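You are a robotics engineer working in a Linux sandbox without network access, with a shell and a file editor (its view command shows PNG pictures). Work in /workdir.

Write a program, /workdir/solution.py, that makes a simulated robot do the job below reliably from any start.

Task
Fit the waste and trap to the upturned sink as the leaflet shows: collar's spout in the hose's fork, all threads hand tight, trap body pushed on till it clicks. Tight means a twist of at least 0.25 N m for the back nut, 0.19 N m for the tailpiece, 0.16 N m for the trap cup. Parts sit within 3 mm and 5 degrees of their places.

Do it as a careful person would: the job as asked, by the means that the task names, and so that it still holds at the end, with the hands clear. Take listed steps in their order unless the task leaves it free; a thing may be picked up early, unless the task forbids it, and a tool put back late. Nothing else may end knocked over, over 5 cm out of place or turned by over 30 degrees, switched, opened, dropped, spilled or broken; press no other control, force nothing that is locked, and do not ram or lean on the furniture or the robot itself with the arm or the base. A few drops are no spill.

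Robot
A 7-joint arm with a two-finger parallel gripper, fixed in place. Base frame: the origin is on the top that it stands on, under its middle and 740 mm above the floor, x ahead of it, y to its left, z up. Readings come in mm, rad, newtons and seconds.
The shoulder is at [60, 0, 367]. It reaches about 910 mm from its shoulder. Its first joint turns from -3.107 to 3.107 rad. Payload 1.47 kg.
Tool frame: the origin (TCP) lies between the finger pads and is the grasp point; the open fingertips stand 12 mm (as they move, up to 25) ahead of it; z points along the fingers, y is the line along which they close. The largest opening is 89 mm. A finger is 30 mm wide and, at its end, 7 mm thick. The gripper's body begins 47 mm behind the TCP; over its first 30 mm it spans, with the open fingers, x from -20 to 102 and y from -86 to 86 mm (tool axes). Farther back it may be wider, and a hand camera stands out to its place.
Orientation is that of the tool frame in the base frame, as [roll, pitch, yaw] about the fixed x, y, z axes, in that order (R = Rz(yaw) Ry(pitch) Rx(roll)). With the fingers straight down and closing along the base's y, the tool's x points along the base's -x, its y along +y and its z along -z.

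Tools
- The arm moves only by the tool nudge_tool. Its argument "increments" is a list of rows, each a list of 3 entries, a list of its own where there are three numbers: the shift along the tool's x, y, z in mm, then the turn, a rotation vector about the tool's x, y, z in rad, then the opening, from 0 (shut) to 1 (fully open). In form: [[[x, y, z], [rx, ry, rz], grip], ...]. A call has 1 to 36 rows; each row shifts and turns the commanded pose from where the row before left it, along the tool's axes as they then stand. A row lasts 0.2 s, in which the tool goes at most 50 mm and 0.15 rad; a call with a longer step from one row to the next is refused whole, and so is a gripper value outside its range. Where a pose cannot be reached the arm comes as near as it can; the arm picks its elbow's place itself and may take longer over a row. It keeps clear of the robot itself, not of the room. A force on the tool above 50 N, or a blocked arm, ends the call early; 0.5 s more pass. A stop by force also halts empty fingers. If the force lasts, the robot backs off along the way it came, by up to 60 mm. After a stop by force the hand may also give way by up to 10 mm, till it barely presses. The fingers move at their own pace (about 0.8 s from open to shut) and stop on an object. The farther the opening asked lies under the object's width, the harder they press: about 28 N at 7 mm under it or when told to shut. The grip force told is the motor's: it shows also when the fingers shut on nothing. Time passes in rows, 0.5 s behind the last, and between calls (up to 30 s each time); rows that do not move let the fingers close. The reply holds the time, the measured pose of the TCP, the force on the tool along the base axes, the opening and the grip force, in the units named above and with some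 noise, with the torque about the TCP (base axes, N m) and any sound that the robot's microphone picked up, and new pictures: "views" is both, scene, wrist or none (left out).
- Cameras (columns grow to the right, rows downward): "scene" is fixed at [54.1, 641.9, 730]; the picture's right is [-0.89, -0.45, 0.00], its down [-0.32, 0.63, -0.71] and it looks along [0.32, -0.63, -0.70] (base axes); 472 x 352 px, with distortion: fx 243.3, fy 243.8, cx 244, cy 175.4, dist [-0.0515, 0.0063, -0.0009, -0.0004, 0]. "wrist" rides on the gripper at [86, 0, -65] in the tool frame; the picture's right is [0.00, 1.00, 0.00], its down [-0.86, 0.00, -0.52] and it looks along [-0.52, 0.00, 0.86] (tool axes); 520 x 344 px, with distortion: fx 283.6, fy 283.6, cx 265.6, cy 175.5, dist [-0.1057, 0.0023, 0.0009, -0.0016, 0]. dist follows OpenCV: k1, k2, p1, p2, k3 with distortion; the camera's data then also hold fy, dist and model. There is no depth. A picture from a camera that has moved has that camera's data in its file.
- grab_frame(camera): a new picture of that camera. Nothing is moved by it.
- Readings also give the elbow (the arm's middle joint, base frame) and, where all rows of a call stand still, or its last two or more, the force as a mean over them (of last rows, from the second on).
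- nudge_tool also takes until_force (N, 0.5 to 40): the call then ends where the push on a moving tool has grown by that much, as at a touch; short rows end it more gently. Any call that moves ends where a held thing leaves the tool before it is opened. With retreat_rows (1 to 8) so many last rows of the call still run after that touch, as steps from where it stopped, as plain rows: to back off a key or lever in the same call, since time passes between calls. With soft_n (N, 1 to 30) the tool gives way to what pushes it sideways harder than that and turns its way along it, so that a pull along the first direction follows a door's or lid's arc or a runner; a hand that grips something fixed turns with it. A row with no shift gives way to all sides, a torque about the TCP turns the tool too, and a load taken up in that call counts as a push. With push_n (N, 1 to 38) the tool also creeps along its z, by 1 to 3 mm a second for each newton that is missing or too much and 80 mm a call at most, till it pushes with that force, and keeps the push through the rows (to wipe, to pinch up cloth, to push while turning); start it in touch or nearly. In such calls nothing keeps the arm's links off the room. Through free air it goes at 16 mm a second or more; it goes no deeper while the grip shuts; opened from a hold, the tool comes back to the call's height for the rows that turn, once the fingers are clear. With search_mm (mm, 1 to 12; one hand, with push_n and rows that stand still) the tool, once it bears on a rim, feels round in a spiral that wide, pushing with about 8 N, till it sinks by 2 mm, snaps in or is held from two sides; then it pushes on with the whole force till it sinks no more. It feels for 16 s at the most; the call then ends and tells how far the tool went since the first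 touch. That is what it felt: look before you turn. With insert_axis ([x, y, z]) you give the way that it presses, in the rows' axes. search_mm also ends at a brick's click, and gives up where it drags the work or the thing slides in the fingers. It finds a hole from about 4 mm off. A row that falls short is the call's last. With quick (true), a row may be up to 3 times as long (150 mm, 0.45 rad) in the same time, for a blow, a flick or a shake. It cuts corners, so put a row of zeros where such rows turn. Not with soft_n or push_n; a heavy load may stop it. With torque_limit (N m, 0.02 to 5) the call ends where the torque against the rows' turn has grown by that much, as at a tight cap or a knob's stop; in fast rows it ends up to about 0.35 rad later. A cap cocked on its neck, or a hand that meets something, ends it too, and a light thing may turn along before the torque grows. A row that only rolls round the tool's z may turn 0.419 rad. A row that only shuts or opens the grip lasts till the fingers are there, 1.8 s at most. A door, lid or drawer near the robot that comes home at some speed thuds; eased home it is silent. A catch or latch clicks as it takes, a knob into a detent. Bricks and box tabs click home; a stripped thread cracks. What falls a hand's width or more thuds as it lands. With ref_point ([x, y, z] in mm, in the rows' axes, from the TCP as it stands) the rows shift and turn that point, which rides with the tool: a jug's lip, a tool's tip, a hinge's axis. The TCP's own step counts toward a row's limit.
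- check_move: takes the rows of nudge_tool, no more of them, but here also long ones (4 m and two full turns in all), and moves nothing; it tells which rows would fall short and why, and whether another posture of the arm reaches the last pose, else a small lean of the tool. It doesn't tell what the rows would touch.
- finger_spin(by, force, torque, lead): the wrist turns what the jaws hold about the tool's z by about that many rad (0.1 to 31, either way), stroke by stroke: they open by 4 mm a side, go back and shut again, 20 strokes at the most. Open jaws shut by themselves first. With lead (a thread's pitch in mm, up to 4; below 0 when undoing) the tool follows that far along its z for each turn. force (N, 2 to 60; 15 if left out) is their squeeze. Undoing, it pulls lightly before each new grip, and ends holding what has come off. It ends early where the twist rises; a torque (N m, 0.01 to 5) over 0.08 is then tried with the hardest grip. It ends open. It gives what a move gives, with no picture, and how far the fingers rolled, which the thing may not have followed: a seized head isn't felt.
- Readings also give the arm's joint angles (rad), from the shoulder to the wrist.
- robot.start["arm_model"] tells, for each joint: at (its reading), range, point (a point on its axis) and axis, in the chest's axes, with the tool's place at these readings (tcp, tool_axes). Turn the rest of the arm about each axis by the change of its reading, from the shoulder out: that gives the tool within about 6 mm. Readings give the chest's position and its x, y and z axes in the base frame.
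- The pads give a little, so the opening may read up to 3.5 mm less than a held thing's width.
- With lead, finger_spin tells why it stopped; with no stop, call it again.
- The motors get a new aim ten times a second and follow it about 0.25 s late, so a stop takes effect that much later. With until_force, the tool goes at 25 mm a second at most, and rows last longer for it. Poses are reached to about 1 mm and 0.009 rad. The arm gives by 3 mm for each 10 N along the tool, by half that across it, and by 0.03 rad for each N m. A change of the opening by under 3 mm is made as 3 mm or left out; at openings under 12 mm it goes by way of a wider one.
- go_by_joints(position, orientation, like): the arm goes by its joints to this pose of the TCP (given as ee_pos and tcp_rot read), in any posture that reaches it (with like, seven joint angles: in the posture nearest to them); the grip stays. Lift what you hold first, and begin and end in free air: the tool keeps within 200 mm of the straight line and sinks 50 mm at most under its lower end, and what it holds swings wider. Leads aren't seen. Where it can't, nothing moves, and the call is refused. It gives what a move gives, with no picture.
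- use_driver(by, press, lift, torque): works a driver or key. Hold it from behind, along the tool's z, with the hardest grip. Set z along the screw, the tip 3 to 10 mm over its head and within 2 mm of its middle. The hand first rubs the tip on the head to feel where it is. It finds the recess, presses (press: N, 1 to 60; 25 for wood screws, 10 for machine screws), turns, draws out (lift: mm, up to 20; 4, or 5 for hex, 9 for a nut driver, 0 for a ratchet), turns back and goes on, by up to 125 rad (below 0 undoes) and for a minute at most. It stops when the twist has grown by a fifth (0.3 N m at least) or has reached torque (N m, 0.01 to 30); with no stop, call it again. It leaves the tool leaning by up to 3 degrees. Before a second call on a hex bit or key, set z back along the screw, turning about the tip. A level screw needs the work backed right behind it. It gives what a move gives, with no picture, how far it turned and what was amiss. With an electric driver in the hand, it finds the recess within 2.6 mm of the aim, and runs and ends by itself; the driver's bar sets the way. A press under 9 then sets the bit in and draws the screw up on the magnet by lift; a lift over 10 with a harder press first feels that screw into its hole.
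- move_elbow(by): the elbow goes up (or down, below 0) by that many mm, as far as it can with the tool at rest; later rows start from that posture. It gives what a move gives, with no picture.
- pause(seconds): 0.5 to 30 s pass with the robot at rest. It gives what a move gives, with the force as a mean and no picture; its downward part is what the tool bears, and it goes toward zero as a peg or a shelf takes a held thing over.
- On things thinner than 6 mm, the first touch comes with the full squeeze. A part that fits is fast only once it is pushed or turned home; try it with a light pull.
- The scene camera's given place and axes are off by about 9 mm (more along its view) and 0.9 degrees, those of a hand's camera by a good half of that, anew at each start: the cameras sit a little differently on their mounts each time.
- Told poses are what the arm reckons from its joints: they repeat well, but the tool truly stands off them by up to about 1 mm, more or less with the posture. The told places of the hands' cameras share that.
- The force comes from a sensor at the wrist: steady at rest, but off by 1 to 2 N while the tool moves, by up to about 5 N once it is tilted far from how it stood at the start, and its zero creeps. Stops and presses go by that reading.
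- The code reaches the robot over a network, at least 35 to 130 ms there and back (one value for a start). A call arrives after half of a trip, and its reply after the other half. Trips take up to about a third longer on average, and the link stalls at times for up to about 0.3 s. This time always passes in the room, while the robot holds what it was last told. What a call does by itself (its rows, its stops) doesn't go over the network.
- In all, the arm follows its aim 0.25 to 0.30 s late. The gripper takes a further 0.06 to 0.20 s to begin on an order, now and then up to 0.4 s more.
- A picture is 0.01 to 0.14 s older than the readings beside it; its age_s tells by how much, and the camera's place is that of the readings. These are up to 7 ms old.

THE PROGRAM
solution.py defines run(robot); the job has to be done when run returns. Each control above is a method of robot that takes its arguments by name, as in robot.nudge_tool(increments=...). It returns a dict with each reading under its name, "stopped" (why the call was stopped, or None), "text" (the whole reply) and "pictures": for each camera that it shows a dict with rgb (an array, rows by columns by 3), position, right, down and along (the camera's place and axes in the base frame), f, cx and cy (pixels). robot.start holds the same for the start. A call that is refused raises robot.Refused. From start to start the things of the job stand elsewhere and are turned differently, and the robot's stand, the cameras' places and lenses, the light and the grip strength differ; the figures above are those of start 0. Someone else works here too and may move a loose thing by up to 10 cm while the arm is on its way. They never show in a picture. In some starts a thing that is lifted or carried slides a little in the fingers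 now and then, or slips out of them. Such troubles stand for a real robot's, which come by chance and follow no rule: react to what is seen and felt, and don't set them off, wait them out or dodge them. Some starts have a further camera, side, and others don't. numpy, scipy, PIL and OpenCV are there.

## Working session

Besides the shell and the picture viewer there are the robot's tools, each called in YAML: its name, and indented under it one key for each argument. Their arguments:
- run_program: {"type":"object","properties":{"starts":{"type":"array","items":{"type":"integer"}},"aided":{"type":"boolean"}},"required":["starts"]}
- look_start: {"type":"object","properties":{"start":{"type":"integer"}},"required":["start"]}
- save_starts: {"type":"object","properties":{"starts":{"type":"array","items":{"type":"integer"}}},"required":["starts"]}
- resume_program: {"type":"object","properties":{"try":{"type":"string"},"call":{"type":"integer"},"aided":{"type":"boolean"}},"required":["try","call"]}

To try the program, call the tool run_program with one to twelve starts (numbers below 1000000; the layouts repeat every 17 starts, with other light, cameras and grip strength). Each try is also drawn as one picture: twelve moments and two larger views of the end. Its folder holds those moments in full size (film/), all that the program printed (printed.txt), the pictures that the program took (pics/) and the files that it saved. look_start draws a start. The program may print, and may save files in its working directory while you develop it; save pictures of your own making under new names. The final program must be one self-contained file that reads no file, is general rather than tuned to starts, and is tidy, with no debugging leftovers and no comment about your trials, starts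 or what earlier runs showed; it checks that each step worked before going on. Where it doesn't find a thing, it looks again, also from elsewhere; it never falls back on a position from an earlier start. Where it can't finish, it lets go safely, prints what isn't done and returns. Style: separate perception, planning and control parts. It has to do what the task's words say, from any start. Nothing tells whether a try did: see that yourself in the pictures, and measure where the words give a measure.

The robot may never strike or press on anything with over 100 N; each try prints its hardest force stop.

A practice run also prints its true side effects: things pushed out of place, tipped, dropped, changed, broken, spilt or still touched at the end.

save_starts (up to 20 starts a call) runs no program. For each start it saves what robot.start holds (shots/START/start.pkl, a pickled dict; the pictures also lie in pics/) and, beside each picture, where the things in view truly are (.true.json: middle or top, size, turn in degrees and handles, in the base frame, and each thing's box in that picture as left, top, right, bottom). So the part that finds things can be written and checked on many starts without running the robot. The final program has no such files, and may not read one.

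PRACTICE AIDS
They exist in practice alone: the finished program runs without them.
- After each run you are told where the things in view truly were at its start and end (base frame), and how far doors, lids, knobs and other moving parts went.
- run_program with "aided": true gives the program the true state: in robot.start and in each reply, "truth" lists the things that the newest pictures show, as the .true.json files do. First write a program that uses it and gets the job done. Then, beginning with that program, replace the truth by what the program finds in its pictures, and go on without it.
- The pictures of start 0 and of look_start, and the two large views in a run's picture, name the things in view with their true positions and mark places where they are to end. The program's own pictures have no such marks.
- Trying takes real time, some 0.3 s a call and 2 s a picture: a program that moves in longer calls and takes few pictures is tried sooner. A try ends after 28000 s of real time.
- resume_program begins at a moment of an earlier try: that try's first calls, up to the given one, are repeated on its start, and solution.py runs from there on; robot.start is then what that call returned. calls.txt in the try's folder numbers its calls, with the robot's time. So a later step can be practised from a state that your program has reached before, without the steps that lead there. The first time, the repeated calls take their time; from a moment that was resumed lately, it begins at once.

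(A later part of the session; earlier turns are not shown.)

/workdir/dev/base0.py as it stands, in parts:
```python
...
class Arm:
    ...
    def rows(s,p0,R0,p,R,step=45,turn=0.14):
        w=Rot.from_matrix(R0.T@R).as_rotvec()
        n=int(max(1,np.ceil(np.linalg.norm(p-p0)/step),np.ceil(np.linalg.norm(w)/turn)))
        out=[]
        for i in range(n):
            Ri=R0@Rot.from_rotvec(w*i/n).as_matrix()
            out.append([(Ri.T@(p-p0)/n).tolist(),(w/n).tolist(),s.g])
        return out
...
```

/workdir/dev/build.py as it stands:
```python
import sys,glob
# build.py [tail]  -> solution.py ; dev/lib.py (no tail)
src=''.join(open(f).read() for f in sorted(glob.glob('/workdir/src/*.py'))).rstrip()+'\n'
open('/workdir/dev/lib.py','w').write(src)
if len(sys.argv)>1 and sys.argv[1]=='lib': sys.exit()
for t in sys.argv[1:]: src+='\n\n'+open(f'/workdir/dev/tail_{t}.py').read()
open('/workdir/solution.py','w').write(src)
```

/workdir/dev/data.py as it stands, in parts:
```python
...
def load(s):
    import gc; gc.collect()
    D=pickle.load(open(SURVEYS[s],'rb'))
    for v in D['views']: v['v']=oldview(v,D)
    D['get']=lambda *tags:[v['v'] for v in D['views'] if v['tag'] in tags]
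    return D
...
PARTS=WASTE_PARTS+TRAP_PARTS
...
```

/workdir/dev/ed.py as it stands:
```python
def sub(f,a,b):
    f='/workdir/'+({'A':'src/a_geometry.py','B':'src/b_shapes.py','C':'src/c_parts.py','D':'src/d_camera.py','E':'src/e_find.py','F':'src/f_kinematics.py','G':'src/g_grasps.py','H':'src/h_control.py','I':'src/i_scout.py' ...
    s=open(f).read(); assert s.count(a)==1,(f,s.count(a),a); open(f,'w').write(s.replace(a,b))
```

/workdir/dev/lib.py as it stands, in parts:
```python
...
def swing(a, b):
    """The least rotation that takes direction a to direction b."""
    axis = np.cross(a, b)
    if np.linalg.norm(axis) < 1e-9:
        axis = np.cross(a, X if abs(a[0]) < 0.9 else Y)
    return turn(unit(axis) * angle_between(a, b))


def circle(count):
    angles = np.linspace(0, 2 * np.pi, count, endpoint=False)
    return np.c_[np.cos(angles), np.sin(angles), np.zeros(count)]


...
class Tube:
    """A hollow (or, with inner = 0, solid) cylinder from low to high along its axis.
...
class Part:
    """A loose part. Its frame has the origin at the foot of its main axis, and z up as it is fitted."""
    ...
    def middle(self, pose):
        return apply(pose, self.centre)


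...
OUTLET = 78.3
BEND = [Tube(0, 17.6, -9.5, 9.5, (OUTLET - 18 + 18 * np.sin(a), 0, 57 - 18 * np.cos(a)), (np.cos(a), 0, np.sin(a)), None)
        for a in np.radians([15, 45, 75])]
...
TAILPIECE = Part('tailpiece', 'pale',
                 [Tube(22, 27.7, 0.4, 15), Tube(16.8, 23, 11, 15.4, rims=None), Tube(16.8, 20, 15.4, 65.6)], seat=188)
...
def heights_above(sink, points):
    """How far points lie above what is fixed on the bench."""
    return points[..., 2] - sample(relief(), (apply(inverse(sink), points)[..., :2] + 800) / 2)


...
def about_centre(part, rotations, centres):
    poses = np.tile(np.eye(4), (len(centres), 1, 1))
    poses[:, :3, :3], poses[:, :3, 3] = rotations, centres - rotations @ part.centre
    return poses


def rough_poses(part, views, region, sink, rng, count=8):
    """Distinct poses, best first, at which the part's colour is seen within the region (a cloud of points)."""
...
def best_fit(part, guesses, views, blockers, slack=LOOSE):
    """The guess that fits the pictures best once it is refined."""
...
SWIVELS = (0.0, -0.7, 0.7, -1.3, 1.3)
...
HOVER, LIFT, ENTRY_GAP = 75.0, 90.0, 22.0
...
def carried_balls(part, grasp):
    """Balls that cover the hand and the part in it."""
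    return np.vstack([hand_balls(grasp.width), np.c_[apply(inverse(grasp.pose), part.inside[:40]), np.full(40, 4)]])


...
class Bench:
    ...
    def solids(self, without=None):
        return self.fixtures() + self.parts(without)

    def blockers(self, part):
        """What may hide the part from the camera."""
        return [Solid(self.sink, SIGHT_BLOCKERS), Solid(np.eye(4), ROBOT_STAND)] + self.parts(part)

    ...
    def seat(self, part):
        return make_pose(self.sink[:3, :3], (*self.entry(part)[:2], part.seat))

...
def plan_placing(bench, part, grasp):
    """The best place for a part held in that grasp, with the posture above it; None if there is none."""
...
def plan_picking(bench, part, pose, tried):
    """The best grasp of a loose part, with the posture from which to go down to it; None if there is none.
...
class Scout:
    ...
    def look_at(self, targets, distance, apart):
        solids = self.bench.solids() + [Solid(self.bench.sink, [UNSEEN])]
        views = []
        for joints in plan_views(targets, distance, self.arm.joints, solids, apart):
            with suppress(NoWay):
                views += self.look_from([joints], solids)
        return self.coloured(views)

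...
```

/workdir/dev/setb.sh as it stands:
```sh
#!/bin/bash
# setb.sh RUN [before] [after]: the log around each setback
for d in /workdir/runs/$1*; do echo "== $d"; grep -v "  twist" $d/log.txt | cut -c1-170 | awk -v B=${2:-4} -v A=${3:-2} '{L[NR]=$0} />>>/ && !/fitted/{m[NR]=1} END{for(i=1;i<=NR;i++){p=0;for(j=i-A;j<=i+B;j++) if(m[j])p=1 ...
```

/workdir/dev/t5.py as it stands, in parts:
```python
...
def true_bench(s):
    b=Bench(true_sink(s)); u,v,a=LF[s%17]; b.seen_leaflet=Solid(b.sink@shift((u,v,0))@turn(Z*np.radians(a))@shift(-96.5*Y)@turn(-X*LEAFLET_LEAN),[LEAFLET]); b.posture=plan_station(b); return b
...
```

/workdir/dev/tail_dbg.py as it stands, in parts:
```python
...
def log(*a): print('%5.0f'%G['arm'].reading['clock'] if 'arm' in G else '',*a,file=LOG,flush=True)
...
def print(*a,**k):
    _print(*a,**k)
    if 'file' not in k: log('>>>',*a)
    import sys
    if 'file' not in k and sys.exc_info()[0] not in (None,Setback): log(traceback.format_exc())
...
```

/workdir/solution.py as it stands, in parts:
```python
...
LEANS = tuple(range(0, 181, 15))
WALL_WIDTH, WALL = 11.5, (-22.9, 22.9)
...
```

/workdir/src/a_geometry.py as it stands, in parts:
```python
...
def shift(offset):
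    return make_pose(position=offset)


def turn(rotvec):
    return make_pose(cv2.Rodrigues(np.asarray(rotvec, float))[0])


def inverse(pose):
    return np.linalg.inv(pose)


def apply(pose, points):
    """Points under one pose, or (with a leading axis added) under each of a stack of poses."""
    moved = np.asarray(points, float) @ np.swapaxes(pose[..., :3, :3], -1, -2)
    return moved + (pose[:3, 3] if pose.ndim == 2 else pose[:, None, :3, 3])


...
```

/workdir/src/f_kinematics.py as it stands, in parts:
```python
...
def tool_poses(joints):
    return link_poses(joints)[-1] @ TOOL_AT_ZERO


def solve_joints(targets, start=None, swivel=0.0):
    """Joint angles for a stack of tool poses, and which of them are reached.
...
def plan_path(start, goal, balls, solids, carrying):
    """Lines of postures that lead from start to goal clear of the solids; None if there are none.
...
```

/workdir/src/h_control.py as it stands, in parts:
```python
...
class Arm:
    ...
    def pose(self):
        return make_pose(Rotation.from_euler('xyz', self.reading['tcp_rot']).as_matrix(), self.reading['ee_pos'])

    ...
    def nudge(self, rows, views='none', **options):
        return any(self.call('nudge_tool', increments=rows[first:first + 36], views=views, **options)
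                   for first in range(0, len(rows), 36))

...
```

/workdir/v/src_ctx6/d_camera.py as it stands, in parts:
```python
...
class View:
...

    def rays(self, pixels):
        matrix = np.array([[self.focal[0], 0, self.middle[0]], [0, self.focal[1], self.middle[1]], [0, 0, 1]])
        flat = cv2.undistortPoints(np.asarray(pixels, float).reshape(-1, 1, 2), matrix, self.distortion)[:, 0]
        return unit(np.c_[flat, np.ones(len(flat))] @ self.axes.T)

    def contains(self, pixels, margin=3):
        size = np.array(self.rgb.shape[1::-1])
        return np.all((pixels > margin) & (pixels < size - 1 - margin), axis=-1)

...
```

```bash
cd /workdir/dev; cat > t28.py <<'EOF'
from t5 import *
P={}
for f in ('10','32'): P.update(pickle.load(open(f'/workdir/v/poses{f}.pkl','rb')))
for s in eval(sys.argv[1]):
    b=true_bench(s); b.loose={p:P[s,p.name] for p in PARTS}; row='%2d'%s
    if s==11: b.loose[TAILPIECE]=b.sink@shift((-258,-200,10))@turn(X*.38)
    for p in PARTS:
        k=plan_picking(b,p,b.loose[p],[]); del b.loose[p]
        if k is None: row+='| NONE'; b.fitted[p]=b.seat(p); continue
        j=solve_joints((shift(Z*LIFT)@k.pose@k.grasp.pose)[None],k.joints)[0][0]; pl=plan_placing(b,p,k.grasp)
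        t=time.time(); L=plan_path(j,pl.joints,carried_balls(p,k.grasp),b.solids(),True); t=time.time()-t
        if L is None: row+='| NO WAY'
        else:
            T=tool_poses(np.vstack(L)); h=heights_above(b.sink,apply(T@inverse(k.grasp.pose),p.inside)).min(axis=1); w=np.linalg.norm(np.diff(T[:,:3,3],axis=0),axis=1)
            row+='|%s%3.0f %3.0f g%.0f'%(' ' if len(L[0])>20 else 'J',(h[1:]+h[:-1])@w/2/w.sum(),h.max(),k.cost)+('(%ds)'%t if t>2 else '')
        b.fitted[p]=b.seat(p)
    print(row,flush=True)
EOF
export OMP_NUM_THREADS=1; (timeout 500 python3 t28.py "range(0,9)" > /tmp/t20a.txt 2>&1 &) ; timeout 500 python3 t28.py "range(9,17)" > /tmp/t20b.txt 2>&1; sleep 25; cat /tmp/t20a.txt /tmp/t20b.txt; ls ../v/drops*
```

```text
 0|  68 134 g1|  68 131 g1|  72 145 g1|  70 131 g2|  74 149 g0|  80 137 g5| 144 216 g0| 158 217 g0
 1|  65 119 g2|  73 137 g0|  71 145 g1|  74 138 g6|  71 134 g0|  80 155 g0| 150 215 g0| 154 221 g0
 2|  69 135 g1|  71 124 g0|  71 145 g1|  71 137 g1|  71 138 g0|  83 134 g6| 158 221 g0| 143 206 g0
 3|  68 135 g1|  74 137 g0|  69 142 g1|  73 140 g1|  77 138 g0|  81 137 g5| 152 222 g0| 148 204 g0
 4|  67 127 g2|  74 147 g1|  68 142 g1|  75 137 g1|  74 143 g0|  81 129 g5| 123 192 g2| 150 204 g0
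 5|  69 139 g1|  72 130 g0|  70 143 g2|  74 138 g1|  75 134 g0|  78 157 g5| 172 229 g0| 147 214 g0
 6|  70 131 g2|  69 125 g0|  72 145 g1|  73 138 g1|  68 134 g6|  82 125 g5| 161 210 g0| 160 218 g0
 7|  67 139 g1|  73 138 g0|  70 145 g1|  69 130 g1|  72 140 g0|  79 151 g0| 145 210 g3| 145 205 g0
 8|  65 125 g2|  70 132 g2|  71 144 g1|  69 147 g2|  72 130 g1|  87 147 g6| 158 219 g1| 155 205 g0
 9|  68 132 g1|  72 137 g0|  71 144 g1|  70 133 g0|  70 130 g0|  80 155 g0| 164 221 g0| 157 216 g0
10|  70 138 g1|  68 131 g0|  73 146 g1|  73 147 g2|  86 147 g6|  89 164 g12| 120 194 g0|  85 152 g6
11|  69 133 g1|  66 122 g0|  72 150 g2|  67 137 g1|  65 134 g0|  81 155 g0| 157 215 g1| 163 204 g0
12|  68 134 g1|  68 135 g0|  71 145 g0|  76 141 g1|  71 128 g0|  75 115 g7| 154 217 g1|  94 165 g6
13|  75 138 g2|  72 130 g1|  73 146 g1|  73 129 g1|  85 132 g7|  74 130 g6| 161 226 g1| 159 204 g0
14|  71 133 g2|  73 138 g0|  72 140 g2|  70 138 g6|  86 138 g6|  87 151 g6| 131 207 g0|J168 291 g7
15|  69 132 g1|  72 124 g0|  69 142 g2|  71 147 g6|  77 146 g0|  76 114 g6| 162 212 g3| 157 205 g2
16|  72 137 g2|  68 134 g1|  71 143 g1|  74 139 g0|  72 136 g0|  76 108 g6| 124 209 g0| 165 220 g0
../v/drops1.pkl
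../v/drops2.pkl
```

```bash
cd /workdir/dev; export OMP_NUM_THREADS=1; (timeout 560 python3 t31.py 1 > /tmp/t31a.txt 2>&1 &) ; timeout 560 python3 t31.py 2 > /tmp/t31b.txt 2>&1; sleep 15; cat /tmp/t31a.txt /tmp/t31b.txt; cat t30.py | head -40
```

```text
30 dip tube 5 [ 87.   7. 204.] axis [0. 0. 1.] n 936 best gap -0.3
34 fibre washer 16 [-236.  -51.   12.] axis [ 0.4 -0.   0.9] n 1040 best gap -0.8
112 waste seal 2 [-234.  125.   12.] axis [0.3 0.1 1. ] n 576 free 4 reached 0 clear 0
[30, 34, 112]
42 fibre washer 14 [-215.  104.   14.] axis [-0.4 -0.   0.9] n 1044 free 2 reached 0 clear 0
47 trap cup 14 [231. -81.  33.] axis [-0.4 -0.  -0.9] n 752 free 242 reached 2 clear 0
48 waste seal 0 [-122.   86.  136.] axis [-0. -0.  1.] n 576 free 128 reached 0 clear 0
104 waste seal 15 [-219.   -2.   19.] axis [-0.6 -0.1  0.8] n 576 best gap -2.2
[42, 47, 48, 104]
# how often is a dropped part out of the hand's reach?  t30.py SEED N
from t5 import *
def surface(p):
    return np.vstack([t.rim(r,h,40) for t in p.tubes for r in (t.outer,t.inner) if r for h in np.linspace(t.low,t.high,max(2,int((t.high-t.low)/6)))])-p.centre
def drop(p,rng,lo,hi):
    S=surface(p); R=random_rotations(p,1,rng)[0] if rng.random()<.6 else turn(Z*rng.uniform(0,7))[:3,:3]; xy0=xy=rng.uniform(lo,hi)
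    def h(R,xy): return -heights_above(np.eye(4),S@R.T+np.r_[xy,0]).min()
    z=h(R,xy)
    for st in np.geomspace(.12,.01,500):
        R2=turn(rng.normal(0,st,3)*(1,1,.2))[:3,:3]@R; xy2=xy+rng.normal(0,st*22,2); z2=h(R2,xy2)
        if z2+.1*np.linalg.norm(xy2-xy)<z: R,xy,z=R2,xy2,z2
    return about_centre(p,R[None],np.r_[xy,z][None])[0]
def cases(seed,n):
    rng=np.random.default_rng(seed); out=[]
    for i in range(n):
        p=PARTS[i%8]; side=1 if p in TRAP_PARTS else -1; s=int(rng.integers(17))
        lo,hi=((150,-150),(330,120)) if rng.random()<.7 else ((40,-110),(160,110))
        lo,hi=(lo,hi) if side>0 else ((-hi[0],lo[1]),(-lo[0],hi[1]))
        out.append((p.name,s,drop(p,rng,lo,hi)))
    return out
def bench_for(p,s):
    b=true_bench(s)
    for q in PARTS[:PARTS.index(p)]: b.fitted[q]=b.seat(q)
    return b
if __name__=='__main__':
    import os; f='/workdir/v/drops%s.pkl'%sys.argv[1]
    if not os.path.exists(f): pickle.dump(cases(int(sys.argv[1]),int(sys.argv[2])),open(f,'wb'))
    C=pickle.load(open(f,'rb')); bad=0; T=[]
    for i,(n,s,pose) in enumerate(C):
        if len(sys.argv)>3 and i not in eval(sys.argv[3]): continue
        p=BYNAME[n]; b=bench_for(p,s); b.loose[p]=b.sink@pose; t=time.time(); k=plan_picking(b,p,b.loose[p],[]); T.append(time.time()-t)
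        if k is None: bad+=1; print(i,n,s,p.middle(pose).round(),'axis',pose[:3,2].round(1),flush=True)
    print('bad',bad,'of',len(T),'max time %.1f'%max(T))
```

```bash
cd /workdir/dev; python3 - <<'EOF'
from ed import sub
sub('G','WALL_WIDTH, (2.5, 0), LEANS[:3], 1, WALL)','WALL_WIDTH, (2.5, 0), LEANS[:4], 1, WALL)')
EOF
python3 build.py; awk 'length>120{print FILENAME":"FNR": "$0}' ../src/*.py; python3 -m pyflakes ../solution.py 2>&1 | head; export OMP_NUM_THREADS=1; python3 t30.py 2 0 "[48,104]"; python3 t30.py 1 0 "[112]"
```

```text
../src/c_parts.py:48: BEND = [Tube(0, 17.6, -9.5, 9.5, (OUTLET - 18 + 18 * np.sin(a), 0, 57 - 18 * np.cos(a)), (np.cos(a), 0, np.sin(a)), None)
../src/c_parts.py:52: COLLAR = Part('overflow collar', 'pale', [Tube(22.8, 28.9, 0.4, 21.6), Tube(0, 7.8, 27, 55.6, (0, 0, 11), X)], 146, False)
../src/c_parts.py:58:             [Tube(21.5, 26, 0, 21.5), Tube(14, 24, 20, 30, rims=None), Tube(23, 29, 20.6, 58), Tube(21.5, 24.8, 29, 69.8),
../src/c_parts.py:63:            [Tube(25.5, 29.4, 0.2, 43.6), Tube(0, 28.4, 42.6, 47.5, rims='round'), Tube(0, 24.5, 42.6, 49.5, rims='round')], 292)
../src/e_find.py:116:     rolls, tilts, headings = rng.uniform(-np.pi, np.pi, count), rng.normal(0, 0.2, count), rng.uniform(-np.pi, np.pi, count)
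../src/e_find.py:255:                 rows.append(np.c_[slopes @ slack.axes, np.cross(placed - middle, slopes) @ slack.axes] * weight[:, None])
../src/e_find.py:293:     level = about_centre(part, (swing(pose[:3, 2], Z * np.sign(pose[2, 2])) @ pose)[None, :3, :3], [part.middle(pose)])[0]
../src/f_kinematics.py:74:             joints, reached = solve_joints(stop[routes], postures[0] if postures else None, np.resize(SWIVELS, len(routes)))
../src/h_control.py:92:         """Moves the tool by an offset in the base frame, as far as it goes freely; tells whether that is all the way."""
../src/i_scout.py:87:                 sighting = best_fit(part, rough_poses(part, views, region, bench.sink, self.rng), views, bench.blockers(part))
../src/i_scout.py:120:         views = next(filter(None, (self.look_at([part.middle(pose)] * 2, distance, 0.7) for distance in (215, 270, 340))), [])
../src/i_scout.py:159:         """The pose of a loose part, or None. It is sought where it was last seen, on its board, and all over the bench."""
python3.13: No module named pyflakes
48 waste seal 0 [-122.   86.  136.] axis [-0. -0.  1.]
104 waste seal 15 [-219.   -2.   19.] axis [-0.6 -0.1  0.8]
bad 2 of 2 max time 0.8
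112 waste seal 2 [-234.  125.   12.] axis [0.3 0.1 1. ]
bad 1 of 1 max time 0.7
```

```bash
cd /workdir/dev; cat > e8.py <<'EOF'
from ed import sub
sub('G','WALL_WIDTH, (2.5, 0), LEANS[:4], 1, WALL)','WALL_WIDTH, (2.5, 0), LEANS[:3], 1, WALL)')
sub('C','''BEND = [Tube(0, 17.6, -9.5, 9.5, (OUTLET - 18 + 18 * np.sin(a), 0, 57 - 18 * np.cos(a)), (np.cos(a), 0, np.sin(a)), None)
        for a in np.radians([15, 45, 75])]''','''BEND = [Tube(0, 17.6, -9.5, 9.5, (OUTLET - 18 + 18 * rise, 0, 57 - 18 * run), (run, 0, rise), rims=None)
        for run, rise, _ in circle(24)[[1, 3, 5]]]''')
sub('C','''COLLAR = Part('overflow collar', 'pale', [Tube(22.8, 28.9, 0.4, 21.6), Tube(0, 7.8, 27, 55.6, (0, 0, 11), X)], 146, False)''',
'''COLLAR = Part('overflow collar', 'pale',
              [Tube(22.8, 28.9, 0.4, 21.6), Tube(0, 7.8, 27, 55.6, (0, 0, 11), X)], seat=146, round_=False)''')
sub('C','''            [Tube(21.5, 26, 0, 21.5), Tube(14, 24, 20, 30, rims=None), Tube(23, 29, 20.6, 58), Tube(21.5, 24.8, 29, 69.8),
             Tube(0, 17.6, 25, OUTLET - 18, (0, 0, 39), X, None), *BEND, Tube(16.2, 20.5, 58.6, 83.6, (OUTLET, 0, 0))],
            234, False)''','''            [Tube(21.5, 26, 0, 21.5), Tube(14, 24, 20, 30, rims=None), Tube(23, 29, 20.6, 58),
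             Tube(21.5, 24.8, 29, 69.8), Tube(0, 17.6, 25, OUTLET - 18, (0, 0, 39), X, rims=None), *BEND,
             Tube(16.2, 20.5, 58.6, 83.6, (OUTLET, 0, 0))], seat=234, round_=False)''')
sub('C','''           [Tube(25.5, 29.4, 0.2, 43.6), Tube(0, 28.4, 42.6, 47.5, rims='round'), Tube(0, 24.5, 42.6, 49.5, rims='round')], 292)''',
'''           [Tube(25.5, 29.4, 0.2, 43.6), Tube(0, 28.4, 42.6, 47.5, rims='round'),
            Tube(0, 24.5, 42.6, 49.5, rims='round')], seat=292)''')
sub('E','''    rolls, tilts, headings = rng.uniform(-np.pi, np.pi, count), rng.normal(0, 0.2, count), rng.uniform(-np.pi, np.pi, count)
''','''    rolls, yaws = rng.uniform(-np.pi, np.pi, (2, count))
    tilts = rng.normal(0, 0.2, count)
''')
sub('E','np.c_[rolls, tilts, headings]','np.c_[rolls, tilts, yaws]')
sub('E','''                rows.append(np.c_[slopes @ slack.axes, np.cross(placed - middle, slopes) @ slack.axes] * weight[:, None])
''','''                moments = np.cross(placed - middle, slopes)
                rows.append(np.c_[slopes @ slack.axes, moments @ slack.axes] * weight[:, None])
''')
sub('E','''    level = about_centre(part, (swing(pose[:3, 2], Z * np.sign(pose[2, 2])) @ pose)[None, :3, :3], [part.middle(pose)])[0]
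''','''    upright = swing(pose[:3, 2], Z * np.sign(pose[2, 2])) @ pose
    level = shift(part.middle(pose) - part.middle(upright)) @ upright
''')
sub('F','''            joints, reached = solve_joints(stop[routes], postures[0] if postures else None, np.resize(SWIVELS, len(routes)))
''','''            start = postures[0] if postures else None
            joints, reached = solve_joints(stop[routes], start, np.resize(SWIVELS, len(routes)))
''')
sub('H','''"""Moves the tool by an offset in the base frame, as far as it goes freely; tells whether that is all the way."""''','''"""Moves the tool by an offset in the base frame as far as it goes freely; tells whether it got there."""''')
sub('I','''                sighting = best_fit(part, rough_poses(part, views, region, bench.sink, self.rng), views, bench.blockers(part))
''','''                guesses = rough_poses(part, views, region, bench.sink, self.rng)
                sighting = best_fit(part, guesses, views, bench.blockers(part))
''')
sub('I','''        views = next(filter(None, (self.look_at([part.middle(pose)] * 2, distance, 0.7) for distance in (215, 270, 340))), [])
        if not views:
            return False
''','''        for distance in (215, 270, 340):
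            views = self.look_at([part.middle(pose)] * 2, distance, 0.7)
            if views:
                break
        else:
            return False
''')
sub('I','''"""The pose of a loose part, or None. It is sought where it was last seen, on its board, and all over the bench."""''','''"""The pose of a loose part, or None. It is sought where it was last seen, and then all over the bench."""''')
EOF
python3 e8.py; python3 build.py dbg;  awk 'length>120{print FILENAME":"FNR": "$0}' ../src/*.py; python3 - <<'EOF'
import ast,collections
src=open('/workdir/dev/lib.py').read(); t=ast.parse(src)
names=collections.Counter([n.id for n in ast.walk(t) if isinstance(n,ast.Name) and isinstance(n.ctx,ast.Load)]+[n.attr for n in ast.walk(t) if isinstance(n,ast.Attribute) and isinstance(n.ctx,ast.Load)])
defs=[n.name for n in ast.walk(t) if isinstance(n,(ast.FunctionDef,ast.ClassDef))]+[n.id for n in ast.walk(t) if isinstance(n,ast.Name) and isinstance(n.ctx,ast.Store)]+[n.attr for n in ast.walk(t) if isinstance(n,ast.Attribute) and isinstance(n.ctx,ast.Store)]
print('unused',sorted({d for d in defs if not names[d]}))
import builtins
args={a.arg for n in ast.walk(t) if isinstance(n,ast.arguments) for a in n.args+n.kwonlyargs+([n.kwarg] if n.kwarg else [])+([n.vararg] if n.vararg else [])}
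imp={a.asname or a.name for n in ast.walk(t) if isinstance(n,(ast.Import,ast.ImportFrom)) for a in n.names}
exc={n.name for n in ast.walk(t) if isinstance(n,ast.ExceptHandler)}
print('undefined',{n.id for n in ast.walk(t) if isinstance(n,ast.Name) and isinstance(n.ctx,ast.Load)}-set(defs)-args-imp-exc-set(dir(builtins)))
import sys; sys.path.insert(0,'/workdir/dev'); import lib; print([ (b.origin.round(2),b.axis.round(2)) for b in lib.BEND])
EOF
```

```text
unused ['_', '__init__', 'rays', 'vias']
undefined set()
[(array([64.96,  0.  , 39.61]), array([0.97, 0.  , 0.26])), (array([73.03,  0.  , 44.27]), array([0.71, 0.  , 0.71])), (array([77.69,  0.  , 52.34]), array([0.26, 0.  , 0.97]))]
```

```bash
cd /workdir/dev; python3 - <<'EOF'
s=open('../src/d_camera.py').read()
a=s.index('    def rays('); b=s.index('    def contains(')
open('../src/d_camera.py','w').write(s[:a]+s[b:])
EOF
python3 build.py dbg
cat > sumr.py <<'EOF'
# sumr.py RUN : setbacks, force stops and timing of each try
import glob,sys
for d in sorted(glob.glob(f'/workdir/runs/{sys.argv[1]}*')):
    try: L=open(d+'/log.txt').read().split('\n')
    except OSError: continue
    print(d.split('/')[-1],'|'.join(l.strip()[:110] for l in L if ('>>>' in l and 'fitted' not in l) or 'REFUSED' in l or 'passed its limit' in l or 'Traceback' in l))
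EOF
```

```text
(no output)
```

run_program:
  starts: [51,52,53,54,55,56,61,62,63,64,65,66]
  aided: true

```text
start 51: the program ran to its end; ended at 1067 s after 481 calls; force stops 0; side effects: none; picture: runs/043_start51/film.png
truly, at the start (base frame, mm): waste seal middle [315.0, -190.0, 30.0], turned 90.0 degrees; overflow collar middle [352.0, -299.0, 29.0], turned 120.0 degrees; fibre washer middle [393.0, -192.0, 28.0], turned 93.0 degrees; dip tube middle [433.0, 469.0, 54.0], turned -92.0 degrees; back nut middle [208.0, -166.0, 25.0], turned 30.0 degrees; tailpiece middle [242.0, -253.0, 51.0], turned 87.0 degrees; trap body middle [403.0, 349.0, 36.0], turned -173.0 degrees; trap cup middle [171.0, 427.0, 44.0], turned -123.0 degrees
truly, at the end (base frame, mm): overflow collar middle [290.0, 123.0, 157.0], turned 89.0 degrees; fibre washer middle [289.0, 110.0, 170.0], turned 15.0 degrees; back nut middle [290.0, 110.0, 179.0], turned 70.0 degrees; tailpiece middle [290.0, 110.0, 221.0], turned 74.0 degrees; trap body middle [290.0, 145.0, 276.0], turned 90.0 degrees; trap cup middle [290.0, 110.0, 317.0], turned -43.0 degrees
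waste seal: fitted
overflow collar: the fingers hold 43 mm, not 57
overflow collar: fitted
fibre washer: fitted
back nut: fitted
tailpiece: fitted
trap body: fitted
dip tube: fitted
trap cup: fitted
The waste and trap are fitted.
calls 481 pics 88 clock 1067 real 786

start 52: the program ran to its end; ended at 941 s after 405 calls; force stops 0; side effects: none; picture: runs/043_start52/film.png
truly, at the start (base frame, mm): waste seal middle [344.0, -81.0, 27.0], turned 93.0 degrees; overflow collar middle [500.0, -169.0, 29.0], turned -116.0 degrees; fibre washer middle [451.0, -43.0, 28.0], turned 93.0 degrees; dip tube middle [468.0, 564.0, 54.0], turned 96.0 degrees; back nut middle [263.0, -51.0, 25.0], turned 8.0 degrees; tailpiece middle [389.0, -215.0, 33.0], turned 1.0 degrees; trap body middle [365.0, 595.0, 60.0], turned 90.0 degrees; trap cup middle [257.0, 633.0, 44.0], turned 97.0 degrees
truly, at the end (base frame, mm): waste seal middle [340.0, 260.0, 142.0], turned 63.0 degrees; overflow collar middle [340.0, 274.0, 157.0], turned 89.0 degrees; fibre washer middle [340.0, 261.0, 170.0], turned 132.0 degrees; back nut middle [340.0, 260.0, 179.0], turned 55.0 degrees; tailpiece middle [340.0, 260.0, 221.0], turned -140.0 degrees; trap body middle [340.0, 295.0, 276.0], turned 90.0 degrees; trap cup middle [340.0, 260.0, 317.0], turned 135.0 degrees
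waste seal: fitted
overflow collar: fitted
fibre washer: fitted
back nut: fitted
tailpiece: fitted
trap body: fitted
dip tube: fitted
trap cup: fitted
The waste and trap are fitted.
calls 405 pics 78 clock 941 real 753

start 53: the program ran to its end; ended at 987 s after 469 calls; force stops 0; side effects: none; picture: runs/043_start53/film.png
truly, at the start (base frame, mm): waste seal middle [230.0, -286.0, 30.0], turned 45.0 degrees; overflow collar middle [192.0, -379.0, 29.0], turned -73.0 degrees; fibre washer middle [294.0, -350.0, 28.0], turned 45.0 degrees; dip tube middle [514.0, 193.0, 36.0], turned 168.0 degrees; back nut middle [162.0, -198.0, 25.0], turned 117.0 degrees; tailpiece middle [125.0, -294.0, 51.0], turned 47.0 degrees; trap body middle [719.0, -4.0, 35.0], turned -34.0 degrees; trap cup middle [572.0, 302.0, 34.0], turned 72.0 degrees
truly, at the end (base frame, mm): waste seal middle [424.0, -56.0, 142.0], turned 82.0 degrees; overflow collar middle [434.0, -46.0, 157.0], turned 44.0 degrees; fibre washer middle [425.0, -56.0, 170.0], turned 91.0 degrees; back nut middle [424.0, -56.0, 179.0], turned 123.0 degrees; tailpiece middle [424.0, -56.0, 221.0], turned -51.0 degrees; trap body middle [449.0, -32.0, 276.0], turned 45.0 degrees; trap cup middle [424.0, -56.0, 317.0], turned 66.0 degrees
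waste seal: fitted
overflow collar: fitted
fibre washer: fitted
back nut: fitted
tailpiece: fitted
trap body: fitted
dip tube: fitted
trap cup: fitted
The waste and trap are fitted.
calls 469 pics 83 clock 987 real 760

start 54: the program ran to its end; ended at 1021 s after 461 calls; force stops 0; side effects: none; picture: runs/043_start54/film.png
truly, at the start (base frame, mm): waste seal middle [366.0, -178.0, 27.0], turned 88.0 degrees; overflow collar middle [419.0, -331.0, 11.0], turned -110.0 degrees; fibre washer middle [443.0, -181.0, 25.0], turned 91.0 degrees; dip tube middle [403.0, 541.0, 54.0], turned -176.0 degrees; back nut middle [267.0, -162.0, 25.0], turned 28.0 degrees; tailpiece middle [272.0, -317.0, 41.0], turned -42.0 degrees; trap body middle [453.0, 422.0, 42.0], turned -80.0 degrees; trap cup middle [298.0, 509.0, 44.0], turned 170.0 degrees
truly, at the end (base frame, mm): waste seal middle [339.0, 159.0, 142.0], turned 142.0 degrees; overflow collar middle [340.0, 173.0, 157.0], turned 88.0 degrees; back nut middle [340.0, 160.0, 179.0], turned 91.0 degrees; tailpiece middle [340.0, 160.0, 221.0], turned -173.0 degrees; trap body middle [340.0, 195.0, 276.0], turned 90.0 degrees; trap cup middle [340.0, 160.0, 317.0], turned 7.0 degrees
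waste seal: fitted
overflow collar: fitted
fibre washer: fitted
back nut: fitted
tailpiece: fitted
trap body: fitted
dip tube: fitted
trap cup: fitted
The waste and trap are fitted.
calls 461 pics 81 clock 1021 real 812

start 55: the program ran to its end; ended at 1025 s after 483 calls; force stops 0; side effects: none; picture: runs/043_start55/film.png
truly, at the start (base frame, mm): waste seal middle [143.0, -359.0, 27.0], turned 40.0 degrees; overflow collar middle [179.0, -521.0, 29.0], turned -167.0 degrees; fibre washer middle [227.0, -429.0, 28.0], turned 43.0 degrees; dip tube middle [637.0, -69.0, 26.0], turned 109.0 degrees; back nut middle [32.0, -293.0, 25.0], turned 67.0 degrees; tailpiece middle [49.0, -441.0, 51.0], turned -142.0 degrees; trap body middle [503.0, 213.0, 35.0], turned -145.0 degrees; trap cup middle [669.0, 60.0, 44.0], turned -92.0 degrees
truly, at the end (base frame, mm): waste seal middle [353.0, -127.0, 142.0], turned 65.0 degrees; overflow collar middle [363.0, -118.0, 157.0], turned 45.0 degrees; fibre washer middle [353.0, -128.0, 170.0], turned 84.0 degrees; back nut middle [354.0, -127.0, 179.0], turned 25.0 degrees; tailpiece middle [354.0, -127.0, 221.0], turned -142.0 degrees; trap body middle [378.0, -102.0, 276.0], turned 45.0 degrees; trap cup middle [354.0, -127.0, 317.0], turned -89.0 degrees
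waste seal: fitted
overflow collar: fitted
fibre washer: fitted
back nut: the fingers met something on the way down
back nut: fitted
tailpiece: fitted
trap body: fitted
dip tube: fitted
trap cup: fitted
The waste and trap are fitted.
calls 483 pics 88 clock 1025 real 796

start 56: the program ran to its end; ended at 978 s after 442 calls; force stops 0; side effects: none; picture: runs/043_start56/film.png
truly, at the start (base frame, mm): waste seal middle [354.0, -141.0, 30.0], turned 89.0 degrees; overflow collar middle [421.0, -256.0, 29.0], turned -3.0 degrees; fibre washer middle [458.0, -172.0, 26.0], turned 97.0 degrees; dip tube middle [270.0, 401.0, 36.0], turned 112.0 degrees; back nut middle [270.0, -151.0, 25.0], turned 98.0 degrees; tailpiece middle [274.0, -269.0, 51.0], turned -22.0 degrees; trap body middle [329.0, 554.0, 43.0], turned -103.0 degrees; trap cup middle [494.0, 529.0, 44.0], turned -54.0 degrees
truly, at the end (base frame, mm): waste seal middle [339.0, 160.0, 142.0], turned 101.0 degrees; overflow collar middle [340.0, 173.0, 157.0], turned 89.0 degrees; fibre washer middle [339.0, 161.0, 170.0], turned -60.0 degrees; back nut middle [340.0, 160.0, 179.0], turned 18.0 degrees; tailpiece middle [340.0, 160.0, 221.0], turned -119.0 degrees; trap body middle [340.0, 195.0, 276.0], turned 89.0 degrees; trap cup middle [340.0, 160.0, 317.0], turned 85.0 degrees
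waste seal: fitted
overflow collar: fitted
fibre washer: fitted
back nut: fitted
tailpiece: fitted
trap body: the fingers hold 34 mm, not 48
trap body: fitted
dip tube: fitted
trap cup: fitted
The waste and trap are fitted.
calls 442 pics 83 clock 978 real 771

start 61: the program ran to its end; ended at 1198 s after 521 calls; force stops 0; side effects: none; picture: runs/043_start61/film.png
truly, at the start (base frame, mm): waste seal middle [301.0, -216.0, 30.0], turned 45.0 degrees; overflow collar middle [232.0, -280.0, 29.0], turned -149.0 degrees; fibre washer middle [361.0, -293.0, 28.0], turned 48.0 degrees; dip tube middle [763.0, -17.0, 36.0], turned -41.0 degrees; back nut middle [242.0, -125.0, 25.0], turned 168.0 degrees; tailpiece middle [156.0, -173.0, 51.0], turned -118.0 degrees; trap body middle [707.0, 127.0, 43.0], turned -34.0 degrees; trap cup middle [810.0, 223.0, 44.0], turned -103.0 degrees
truly, at the end (base frame, mm): waste seal middle [496.0, 14.0, 142.0], turned 113.0 degrees; overflow collar middle [504.0, 24.0, 157.0], turned 44.0 degrees; fibre washer middle [496.0, 15.0, 170.0], turned -148.0 degrees; back nut middle [495.0, 14.0, 179.0], turned -144.0 degrees; tailpiece middle [495.0, 14.0, 221.0], turned -21.0 degrees; trap body middle [520.0, 39.0, 276.0], turned 45.0 degrees; trap cup middle [495.0, 14.0, 317.0], turned -165.0 degrees
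waste seal: fitted
overflow collar: fitted
fibre washer: fitted
back nut: fitted
tailpiece: the fingers hold 25 mm, not 39
tailpiece: fitted
trap body: the fingers met something on the way down
trap body: fitted
dip tube: fitted
trap cup: fitted
The waste and trap are fitted.
calls 521 pics 101 clock 1198 real 877

start 62: the program ran to its end; ended at 932 s after 423 calls; force stops 0; side effects: none; picture: runs/043_start62/film.png
truly, at the start (base frame, mm): waste seal middle [301.0, -216.0, 30.0], turned 45.0 degrees; overflow collar middle [216.0, -292.0, 29.0], turned 88.0 degrees; fibre washer middle [352.0, -287.0, 28.0], turned 45.0 degrees; dip tube middle [774.0, 157.0, 54.0], turned -147.0 degrees; back nut middle [290.0, -105.0, 25.0], turned -28.0 degrees; tailpiece middle [454.0, -310.0, 41.0], turned 127.0 degrees; trap body middle [749.0, 234.0, 60.0], turned 45.0 degrees; trap cup middle [610.0, 229.0, 44.0], turned -105.0 degrees
truly, at the end (base frame, mm): waste seal middle [495.0, 15.0, 142.0], turned 69.0 degrees; overflow collar middle [504.0, 24.0, 157.0], turned 44.0 degrees; back nut middle [495.0, 14.0, 179.0], turned -159.0 degrees; tailpiece middle [495.0, 14.0, 221.0], turned -36.0 degrees; trap body middle [520.0, 39.0, 276.0], turned 44.0 degrees; trap cup middle [495.0, 14.0, 317.0], turned -37.0 degrees
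waste seal: fitted
overflow collar: fitted
fibre washer: fitted
back nut: fitted
tailpiece: fitted
trap body: fitted
dip tube: fitted
trap cup: fitted
The waste and trap are fitted.
calls 423 pics 76 clock 932 real 745

start 63: the program ran to its end; ended at 1075 s after 493 calls; force stops 0; side effects: none; picture: runs/043_start63/film.png
truly, at the start (base frame, mm): waste seal middle [60.0, -365.0, 30.0], turned 0.0 degrees; overflow collar middle [-37.0, -433.0, 29.0], turned 8.0 degrees; fibre washer middle [60.0, -455.0, 28.0], turned 0.0 degrees; dip tube middle [729.0, -459.0, 54.0], turned 61.0 degrees; back nut middle [-5.0, -280.0, 25.0], turned -43.0 degrees; tailpiece middle [-115.0, -295.0, 33.0], turned -31.0 degrees; trap body middle [714.0, -298.0, 43.0], turned 19.0 degrees; trap cup middle [658.0, -448.0, 44.0], turned -103.0 degrees
truly, at the end (base frame, mm): waste seal middle [360.0, -339.0, 142.0], turned 34.0 degrees; overflow collar middle [373.0, -340.0, 157.0], turned -2.0 degrees; fibre washer middle [361.0, -340.0, 170.0], turned 38.0 degrees; back nut middle [360.0, -340.0, 179.0], turned -115.0 degrees; tailpiece middle [360.0, -340.0, 221.0], turned -78.0 degrees; trap body middle [395.0, -340.0, 276.0], turned 0.0 degrees; trap cup middle [360.0, -340.0, 317.0], turned -24.0 degrees
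waste seal: fitted
overflow collar: fitted
fibre washer: fitted
back nut: the fingers hold 43 mm, not 56
back nut: fitted
tailpiece: fitted
trap body: fitted
dip tube: fitted
trap cup: fitted
The waste and trap are fitted.
calls 493 pics 91 clock 1075 real 815

start 64: the program ran to its end; ended at 1084 s after 479 calls; force stops 0; side effects: none; picture: runs/043_start64/film.png
truly, at the start (base frame, mm): waste seal middle [276.0, -133.0, 22.0], turned 79.0 degrees; overflow collar middle [482.0, -276.0, 11.0], turned -58.0 degrees; fibre washer middle [455.0, -90.0, 28.0], turned 90.0 degrees; dip tube middle [311.0, 429.0, 36.0], turned 139.0 degrees; back nut middle [383.0, -268.0, 7.0], turned -49.0 degrees; tailpiece middle [203.0, -303.0, 24.0], turned 160.0 degrees; trap body middle [406.0, 637.0, 43.0], turned 15.0 degrees; trap cup middle [434.0, 522.0, 44.0], turned 41.0 degrees
truly, at the end (base frame, mm): waste seal middle [340.0, 211.0, 142.0], turned 43.0 degrees; overflow collar middle [341.0, 224.0, 157.0], turned 90.0 degrees; fibre washer middle [341.0, 211.0, 170.0], turned 127.0 degrees; back nut middle [340.0, 210.0, 179.0], turned -166.0 degrees; tailpiece middle [340.0, 210.0, 221.0], turned 129.0 degrees; trap body middle [340.0, 245.0, 276.0], turned 89.0 degrees; trap cup middle [340.0, 210.0, 317.0], turned -144.0 degrees
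waste seal: fitted
overflow collar: fitted
fibre washer: fitted
back nut: fitted
tailpiece: fitted
trap body: fitted
dip tube: fitted
trap cup: fitted
The waste and trap are fitted.
calls 479 pics 86 clock 1084 real 833

start 65: the program ran to its end; ended at 1140 s after 493 calls; force stops 0; side effects: none; picture: runs/043_start65/film.png
truly, at the start (base frame, mm): waste seal middle [320.0, 96.0, 30.0], turned 91.0 degrees; overflow collar middle [385.0, -18.0, 29.0], turned -58.0 degrees; fibre washer middle [396.0, 95.0, 24.0], turned 92.0 degrees; dip tube middle [143.0, 628.0, 36.0], turned -8.0 degrees; back nut middle [211.0, 123.0, 25.0], turned 91.0 degrees; tailpiece middle [194.0, 27.0, 51.0], turned 56.0 degrees; trap body middle [229.0, 693.0, 43.0], turned -2.0 degrees; trap cup middle [428.0, 641.0, 44.0], turned 138.0 degrees
truly, at the end (base frame, mm): waste seal middle [289.0, 411.0, 142.0], turned -142.0 degrees; overflow collar middle [290.0, 425.0, 157.0], turned 89.0 degrees; fibre washer middle [291.0, 410.0, 170.0], turned -137.0 degrees; back nut middle [290.0, 410.0, 179.0], turned 101.0 degrees; tailpiece middle [290.0, 410.0, 221.0], turned 177.0 degrees; trap body middle [290.0, 445.0, 276.0], turned 90.0 degrees; trap cup middle [290.0, 410.0, 317.0], turned -51.0 degrees
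waste seal: fitted
overflow collar: fitted
fibre washer: fitted
back nut: fitted
tailpiece: fitted
trap body: fitted
dip tube: fitted
trap cup: fitted
The waste and trap are fitted.
calls 493 pics 93 clock 1140 real 879

start 66: the program ran to its end; ended at 1175 s after 522 calls; force stops 0; side effects: none; picture: runs/043_start66/film.png
truly, at the start (base frame, mm): waste seal middle [365.0, -190.0, 30.0], turned 90.0 degrees; overflow collar middle [388.0, -314.0, 29.0], turned -112.0 degrees; fibre washer middle [443.0, -203.0, 25.0], turned 87.0 degrees; dip tube middle [276.0, 351.0, 26.0], turned -8.0 degrees; back nut middle [227.0, -147.0, 19.0], turned -117.0 degrees; tailpiece middle [281.0, -282.0, 51.0], turned -116.0 degrees; trap body middle [407.0, 491.0, 43.0], turned -54.0 degrees; trap cup middle [227.0, 350.0, 34.0], turned 109.0 degrees
truly, at the end (base frame, mm): waste seal middle [340.0, 111.0, 142.0], turned 155.0 degrees; overflow collar middle [340.0, 124.0, 157.0], turned 89.0 degrees; fibre washer middle [341.0, 110.0, 170.0], turned -25.0 degrees; back nut middle [340.0, 110.0, 179.0], turned -47.0 degrees; tailpiece middle [340.0, 110.0, 221.0], turned 42.0 degrees; trap body middle [340.0, 145.0, 276.0], turned 90.0 degrees; trap cup middle [340.0, 110.0, 317.0], turned -90.0 degrees
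waste seal: fitted
overflow collar: fitted
fibre washer: fitted
back nut: fitted
tailpiece: fitted
trap body: the fingers hold 35 mm, not 48
trap body: fitted
dip tube: fitted
trap cup: fitted
The waste and trap are fitted.
calls 522 pics 97 clock 1175 real 925
```

```bash
cd /workdir; bash dev/setb.sh 043 3 4 | grep -v "^== " | sed 's/nudge_tool //; s/ T \[[^]]*\]//; s/moved .*//' | cut -c1-140
```

```text
  157 PICK #80 overflow collar final True w 57 gc 0.0 lean 0 tilt 1 cost 0.8 [-0.8  0.3 -0.   2.4 -0.   0.5 -0.3] 2.5s
  164   14:recheck overflow collar 0.24 err [-0.3  0.2 -0.2] tilt 1.0/0 yaw 120.6/120.0 true [352.0, -299.0, 29.0] 
  170    #86 {'until_force': 5} [ 358.7 -309.1   42.9] F [0.2, 0.1, 0.1] w 68.0 
  171 >>> overflow collar: the fingers hold 43 mm, not 57
  175    #90 {'until_force': 12} [ 358.9 -309.    73.9] F [0.4, 0.2, 0.1] w 54.0 
  182   15:examine overflow collar -0.24 err [ 25.9 -43.5  -0. ] tilt 1.9/0 yaw 116.3/119.0 true [326.0, -255.0, 29.0] 
  182   16:examine+ overflow collar 0.24 err [-0.2  0.6  0.8] tilt 0.4/0 yaw 118.8/119.0 true [326.0, -255.0, 29.0] (8 guesses, 1.8s)
  190   17:examine overflow collar 0.27 err [-0.6  0.3  0.1] tilt 0.7/0 yaw 118.6/119.0 true [326.0, -255.0, 29.0] 
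  292 PICK #160 back nut final True w 56.5 gc 0.0 lean 0 tilt 0 cost 0.9 [-1.7 -0.1  0.   2.9 -0.   0.3 -1.5] 1.9s
  298   26:recheck back nut 0.23 err [0.9 0.5 0.2] tilt 0.3/0 true [32.0, -293.0, 25.0] 
  304    #166 {'until_force': 5} [  32.1 -293.8   50.4] F [0.5, 0.6, 2.8] w 68.0 stopped in row 15: TOUCH
  304 >>> back nut: the fingers met something on the way down
  308    #169 {'until_force': 12} [  32.6 -292.9   81.1] F [0.0, -0.6, 0.4] w 78.8 
  316   27:examine back nut -0.27 err [-20.6  57.3  -5.3] tilt 11.0/0 true [52.0, -349.0, 25.0] 
  316   28:examine+ back nut 0.26 err [1.1 0.2 0.2] tilt 0.7/0 true [52.0, -349.0, 25.0] 
  325   29:examine back nut 0.30 err [ 0.9  0.4 -0.4] tilt 0.4/0 true [52.0, -349.0, 25.0] 
  662    #292 {'until_force': 5} [298.4 594.8  56.9] F [2.0, -0.1, 2.2] w 59.2 
  666    #294 {'until_force': 12} [298.2 594.6  82.3] F [2.0, 0.1, 1.7] w 49.9 
  667    #295 {} [297.8 594.8 147.5] F [2.3, 0.2, 2.2] w 34.4 stopped in row 5: the held thing left the tool; the commanded pose is now the
  667 >>> trap body: the fingers hold 34 mm, not 48
  672    #298 {'until_force': 12} [282.5 595.6 172.6] F [2.0, -0.3, 2.5] w 59.2 
  682   35:survey+ trap body 0.31 err [-0.1  0.9  1.4] tilt 24.3/24 yaw -124.9/-124.0 true [325.0, 552.0, 52.0] (8 guesses, 9.5s)
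  695   36:examine trap body 0.30 err [ 0.   0.2 -0.5] tilt 24.4/24 yaw -124.8/-124.0 true [325.0, 552.0, 52.0] 
  695 PICK #311 trap body final True w 57 gc 0.0 lean 0 tilt 24 cost 0.1 [ 1.2  0.5 -0.1  2.1 -0.3  0.1 -2.2] 6.2s
  497 PICK #206 tailpiece final False w 39 gc 4.6 lean 30 tilt 30 cost 5.7 [-1.1  0.   0.   2.6  0.   1.   0. ] 6.8s
  509   32:recheck tailpiece 0.22 err [ 0.  -0.   0.2] tilt 0.6/0 true [156.0, -173.0, 51.0] 
  515    #212 {'until_force': 5} [ 158.6 -178.6   77.4] F [1.2, 0.7, -0.8] w 50.0 
  516 >>> tailpiece: the fingers hold 25 mm, not 39
  520    #216 {'until_force': 12} [ 164.8 -193.7  103.2] F [1.1, 1.2, -0.9] w 36.0 
  529   33:examine tailpiece -0.19 err [-36.2  35.2  -2.2] tilt 1.2/0 true [194.0, -208.0, 51.0] 
  529   34:examine+ tailpiece 0.23 err [ 0.1 -0.3  0. ] tilt 0.2/0 true [194.0, -208.0, 51.0] 
  536   35:examine tailpiece 0.22 err [ 0.1  0.1 -0.2] tilt 0.1/0 true [194.0, -208.0, 51.0] 
  761 PICK #321 trap body final False w 48.5 gc 4.7 lean 45 tilt 45 cost 6.3 [ 0.5 -0.3  0.   2.8 -1.1  0.9  2.4] 10.6s
  773   48:recheck trap body 0.19 err [-0.6  0.6  0.3] tilt 89.1/90 yaw -149.9/-150.0 true [419.0, -62.0, 157.0] 
  779    #329 {'until_force': 5} [424.9  -5.7 174.1] F [0.6, -0.7, 1.9] w 58.8 stopped in row 16: TOUCH
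  779 >>> trap body: the fingers met something on the way down
  783    #332 {'until_force': 12} [412.2  10.9 195.2] F [1.3, -0.2, 1.2] w 70.0 
  791   49:examine trap body 0.25 err [-0.1  0.4 -0. ] tilt 89.7/90 yaw -150.0/-150.0 true [419.0, -62.0, 157.0] 
  791 PICK #338 trap body final False w 48.5 gc 4.9 lean 90 tilt 21 cost 6.3 [-0.2 -0.5 -0.   2.8  0.5  0.5  0.5] 6.7s
  800   50:recheck trap body 0.23 err [-0.1  0.2 -0.1] tilt 89.7/90 yaw -149.8/-150.0 true [419.0, -62.0, 157.0] 
  268 PICK #138 back nut final True w 56.5 gc 0.0 lean 0 tilt 1 cost 0.8 [-1.8 -0.1  0.   2.9 -0.   0.3 -1. ] 1.5s
  273   24:recheck back nut 0.24 err [ 0.4 -0.5  0.5] tilt 0.3/0 true [-5.0, -280.0, 25.0] 
  279    #144 {'until_force': 5} [  -4.2 -281.    42.9] F [0.0, 0.1, 0.4] w 67.9 
  280 >>> back nut: the fingers hold 43 mm, not 56
  284    #148 {'until_force': 12} [  -4.3 -280.7   73.3] F [0.1, 0.1, 0.1] w 54.0 
  293   25:examine back nut -0.29 err [24.9 93.8  2.5] tilt 11.8/0 true [-28.0, -374.0, 25.0] 
  293   26:examine+ back nut 0.18 err [ 0.5 -0.8  0.5] tilt 0.5/0 true [-28.0, -374.0, 25.0] 
  300   27:examine back nut 0.27 err [ 0.3 -0.8 -0.2] tilt 0.7/0 true [-28.0, -374.0, 25.0] 
  713    #317 {'until_force': 5} [356.9 504.4  58.1] F [-0.2, 0.3, 0.8] w 60.0 
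  717    #319 {'until_force': 12} [357.4 504.5  83. ] F [-0.1, 0.3, -0.2] w 49.8 
  718    #320 {} [357.2 505.4 145. ] F [0.0, 0.0, 1.2] w 35.0 stopped in row 5: the held thing left the tool; the commanded pose is now t
  718 >>> trap body: the fingers hold 35 mm, not 48
  722    #323 {'until_force': 12} [350.4 514.8 171.6] F [-0.1, 0.4, 0.7] w 60.0 
  740   44:survey+ trap body 0.26 err [-0.1  1.8  1.6] tilt 92.5/90 yaw -139.6/-141.0 true [481.0, 464.0, 43.0] (8 guesses, 7.0s)
  752   45:examine trap body 0.33 err [ 0.1  0.6 -0.6] tilt 89.6/90 yaw -140.2/-141.0 true [481.0, 464.0, 43.0] 
  752 PICK #339 trap body final False w 48.5 gc 4.7 lean 45 tilt 45 cost 5.1 [ 0.4  1.4  0.   0.6  0.7  1.5 -1.9] 14.4s
```

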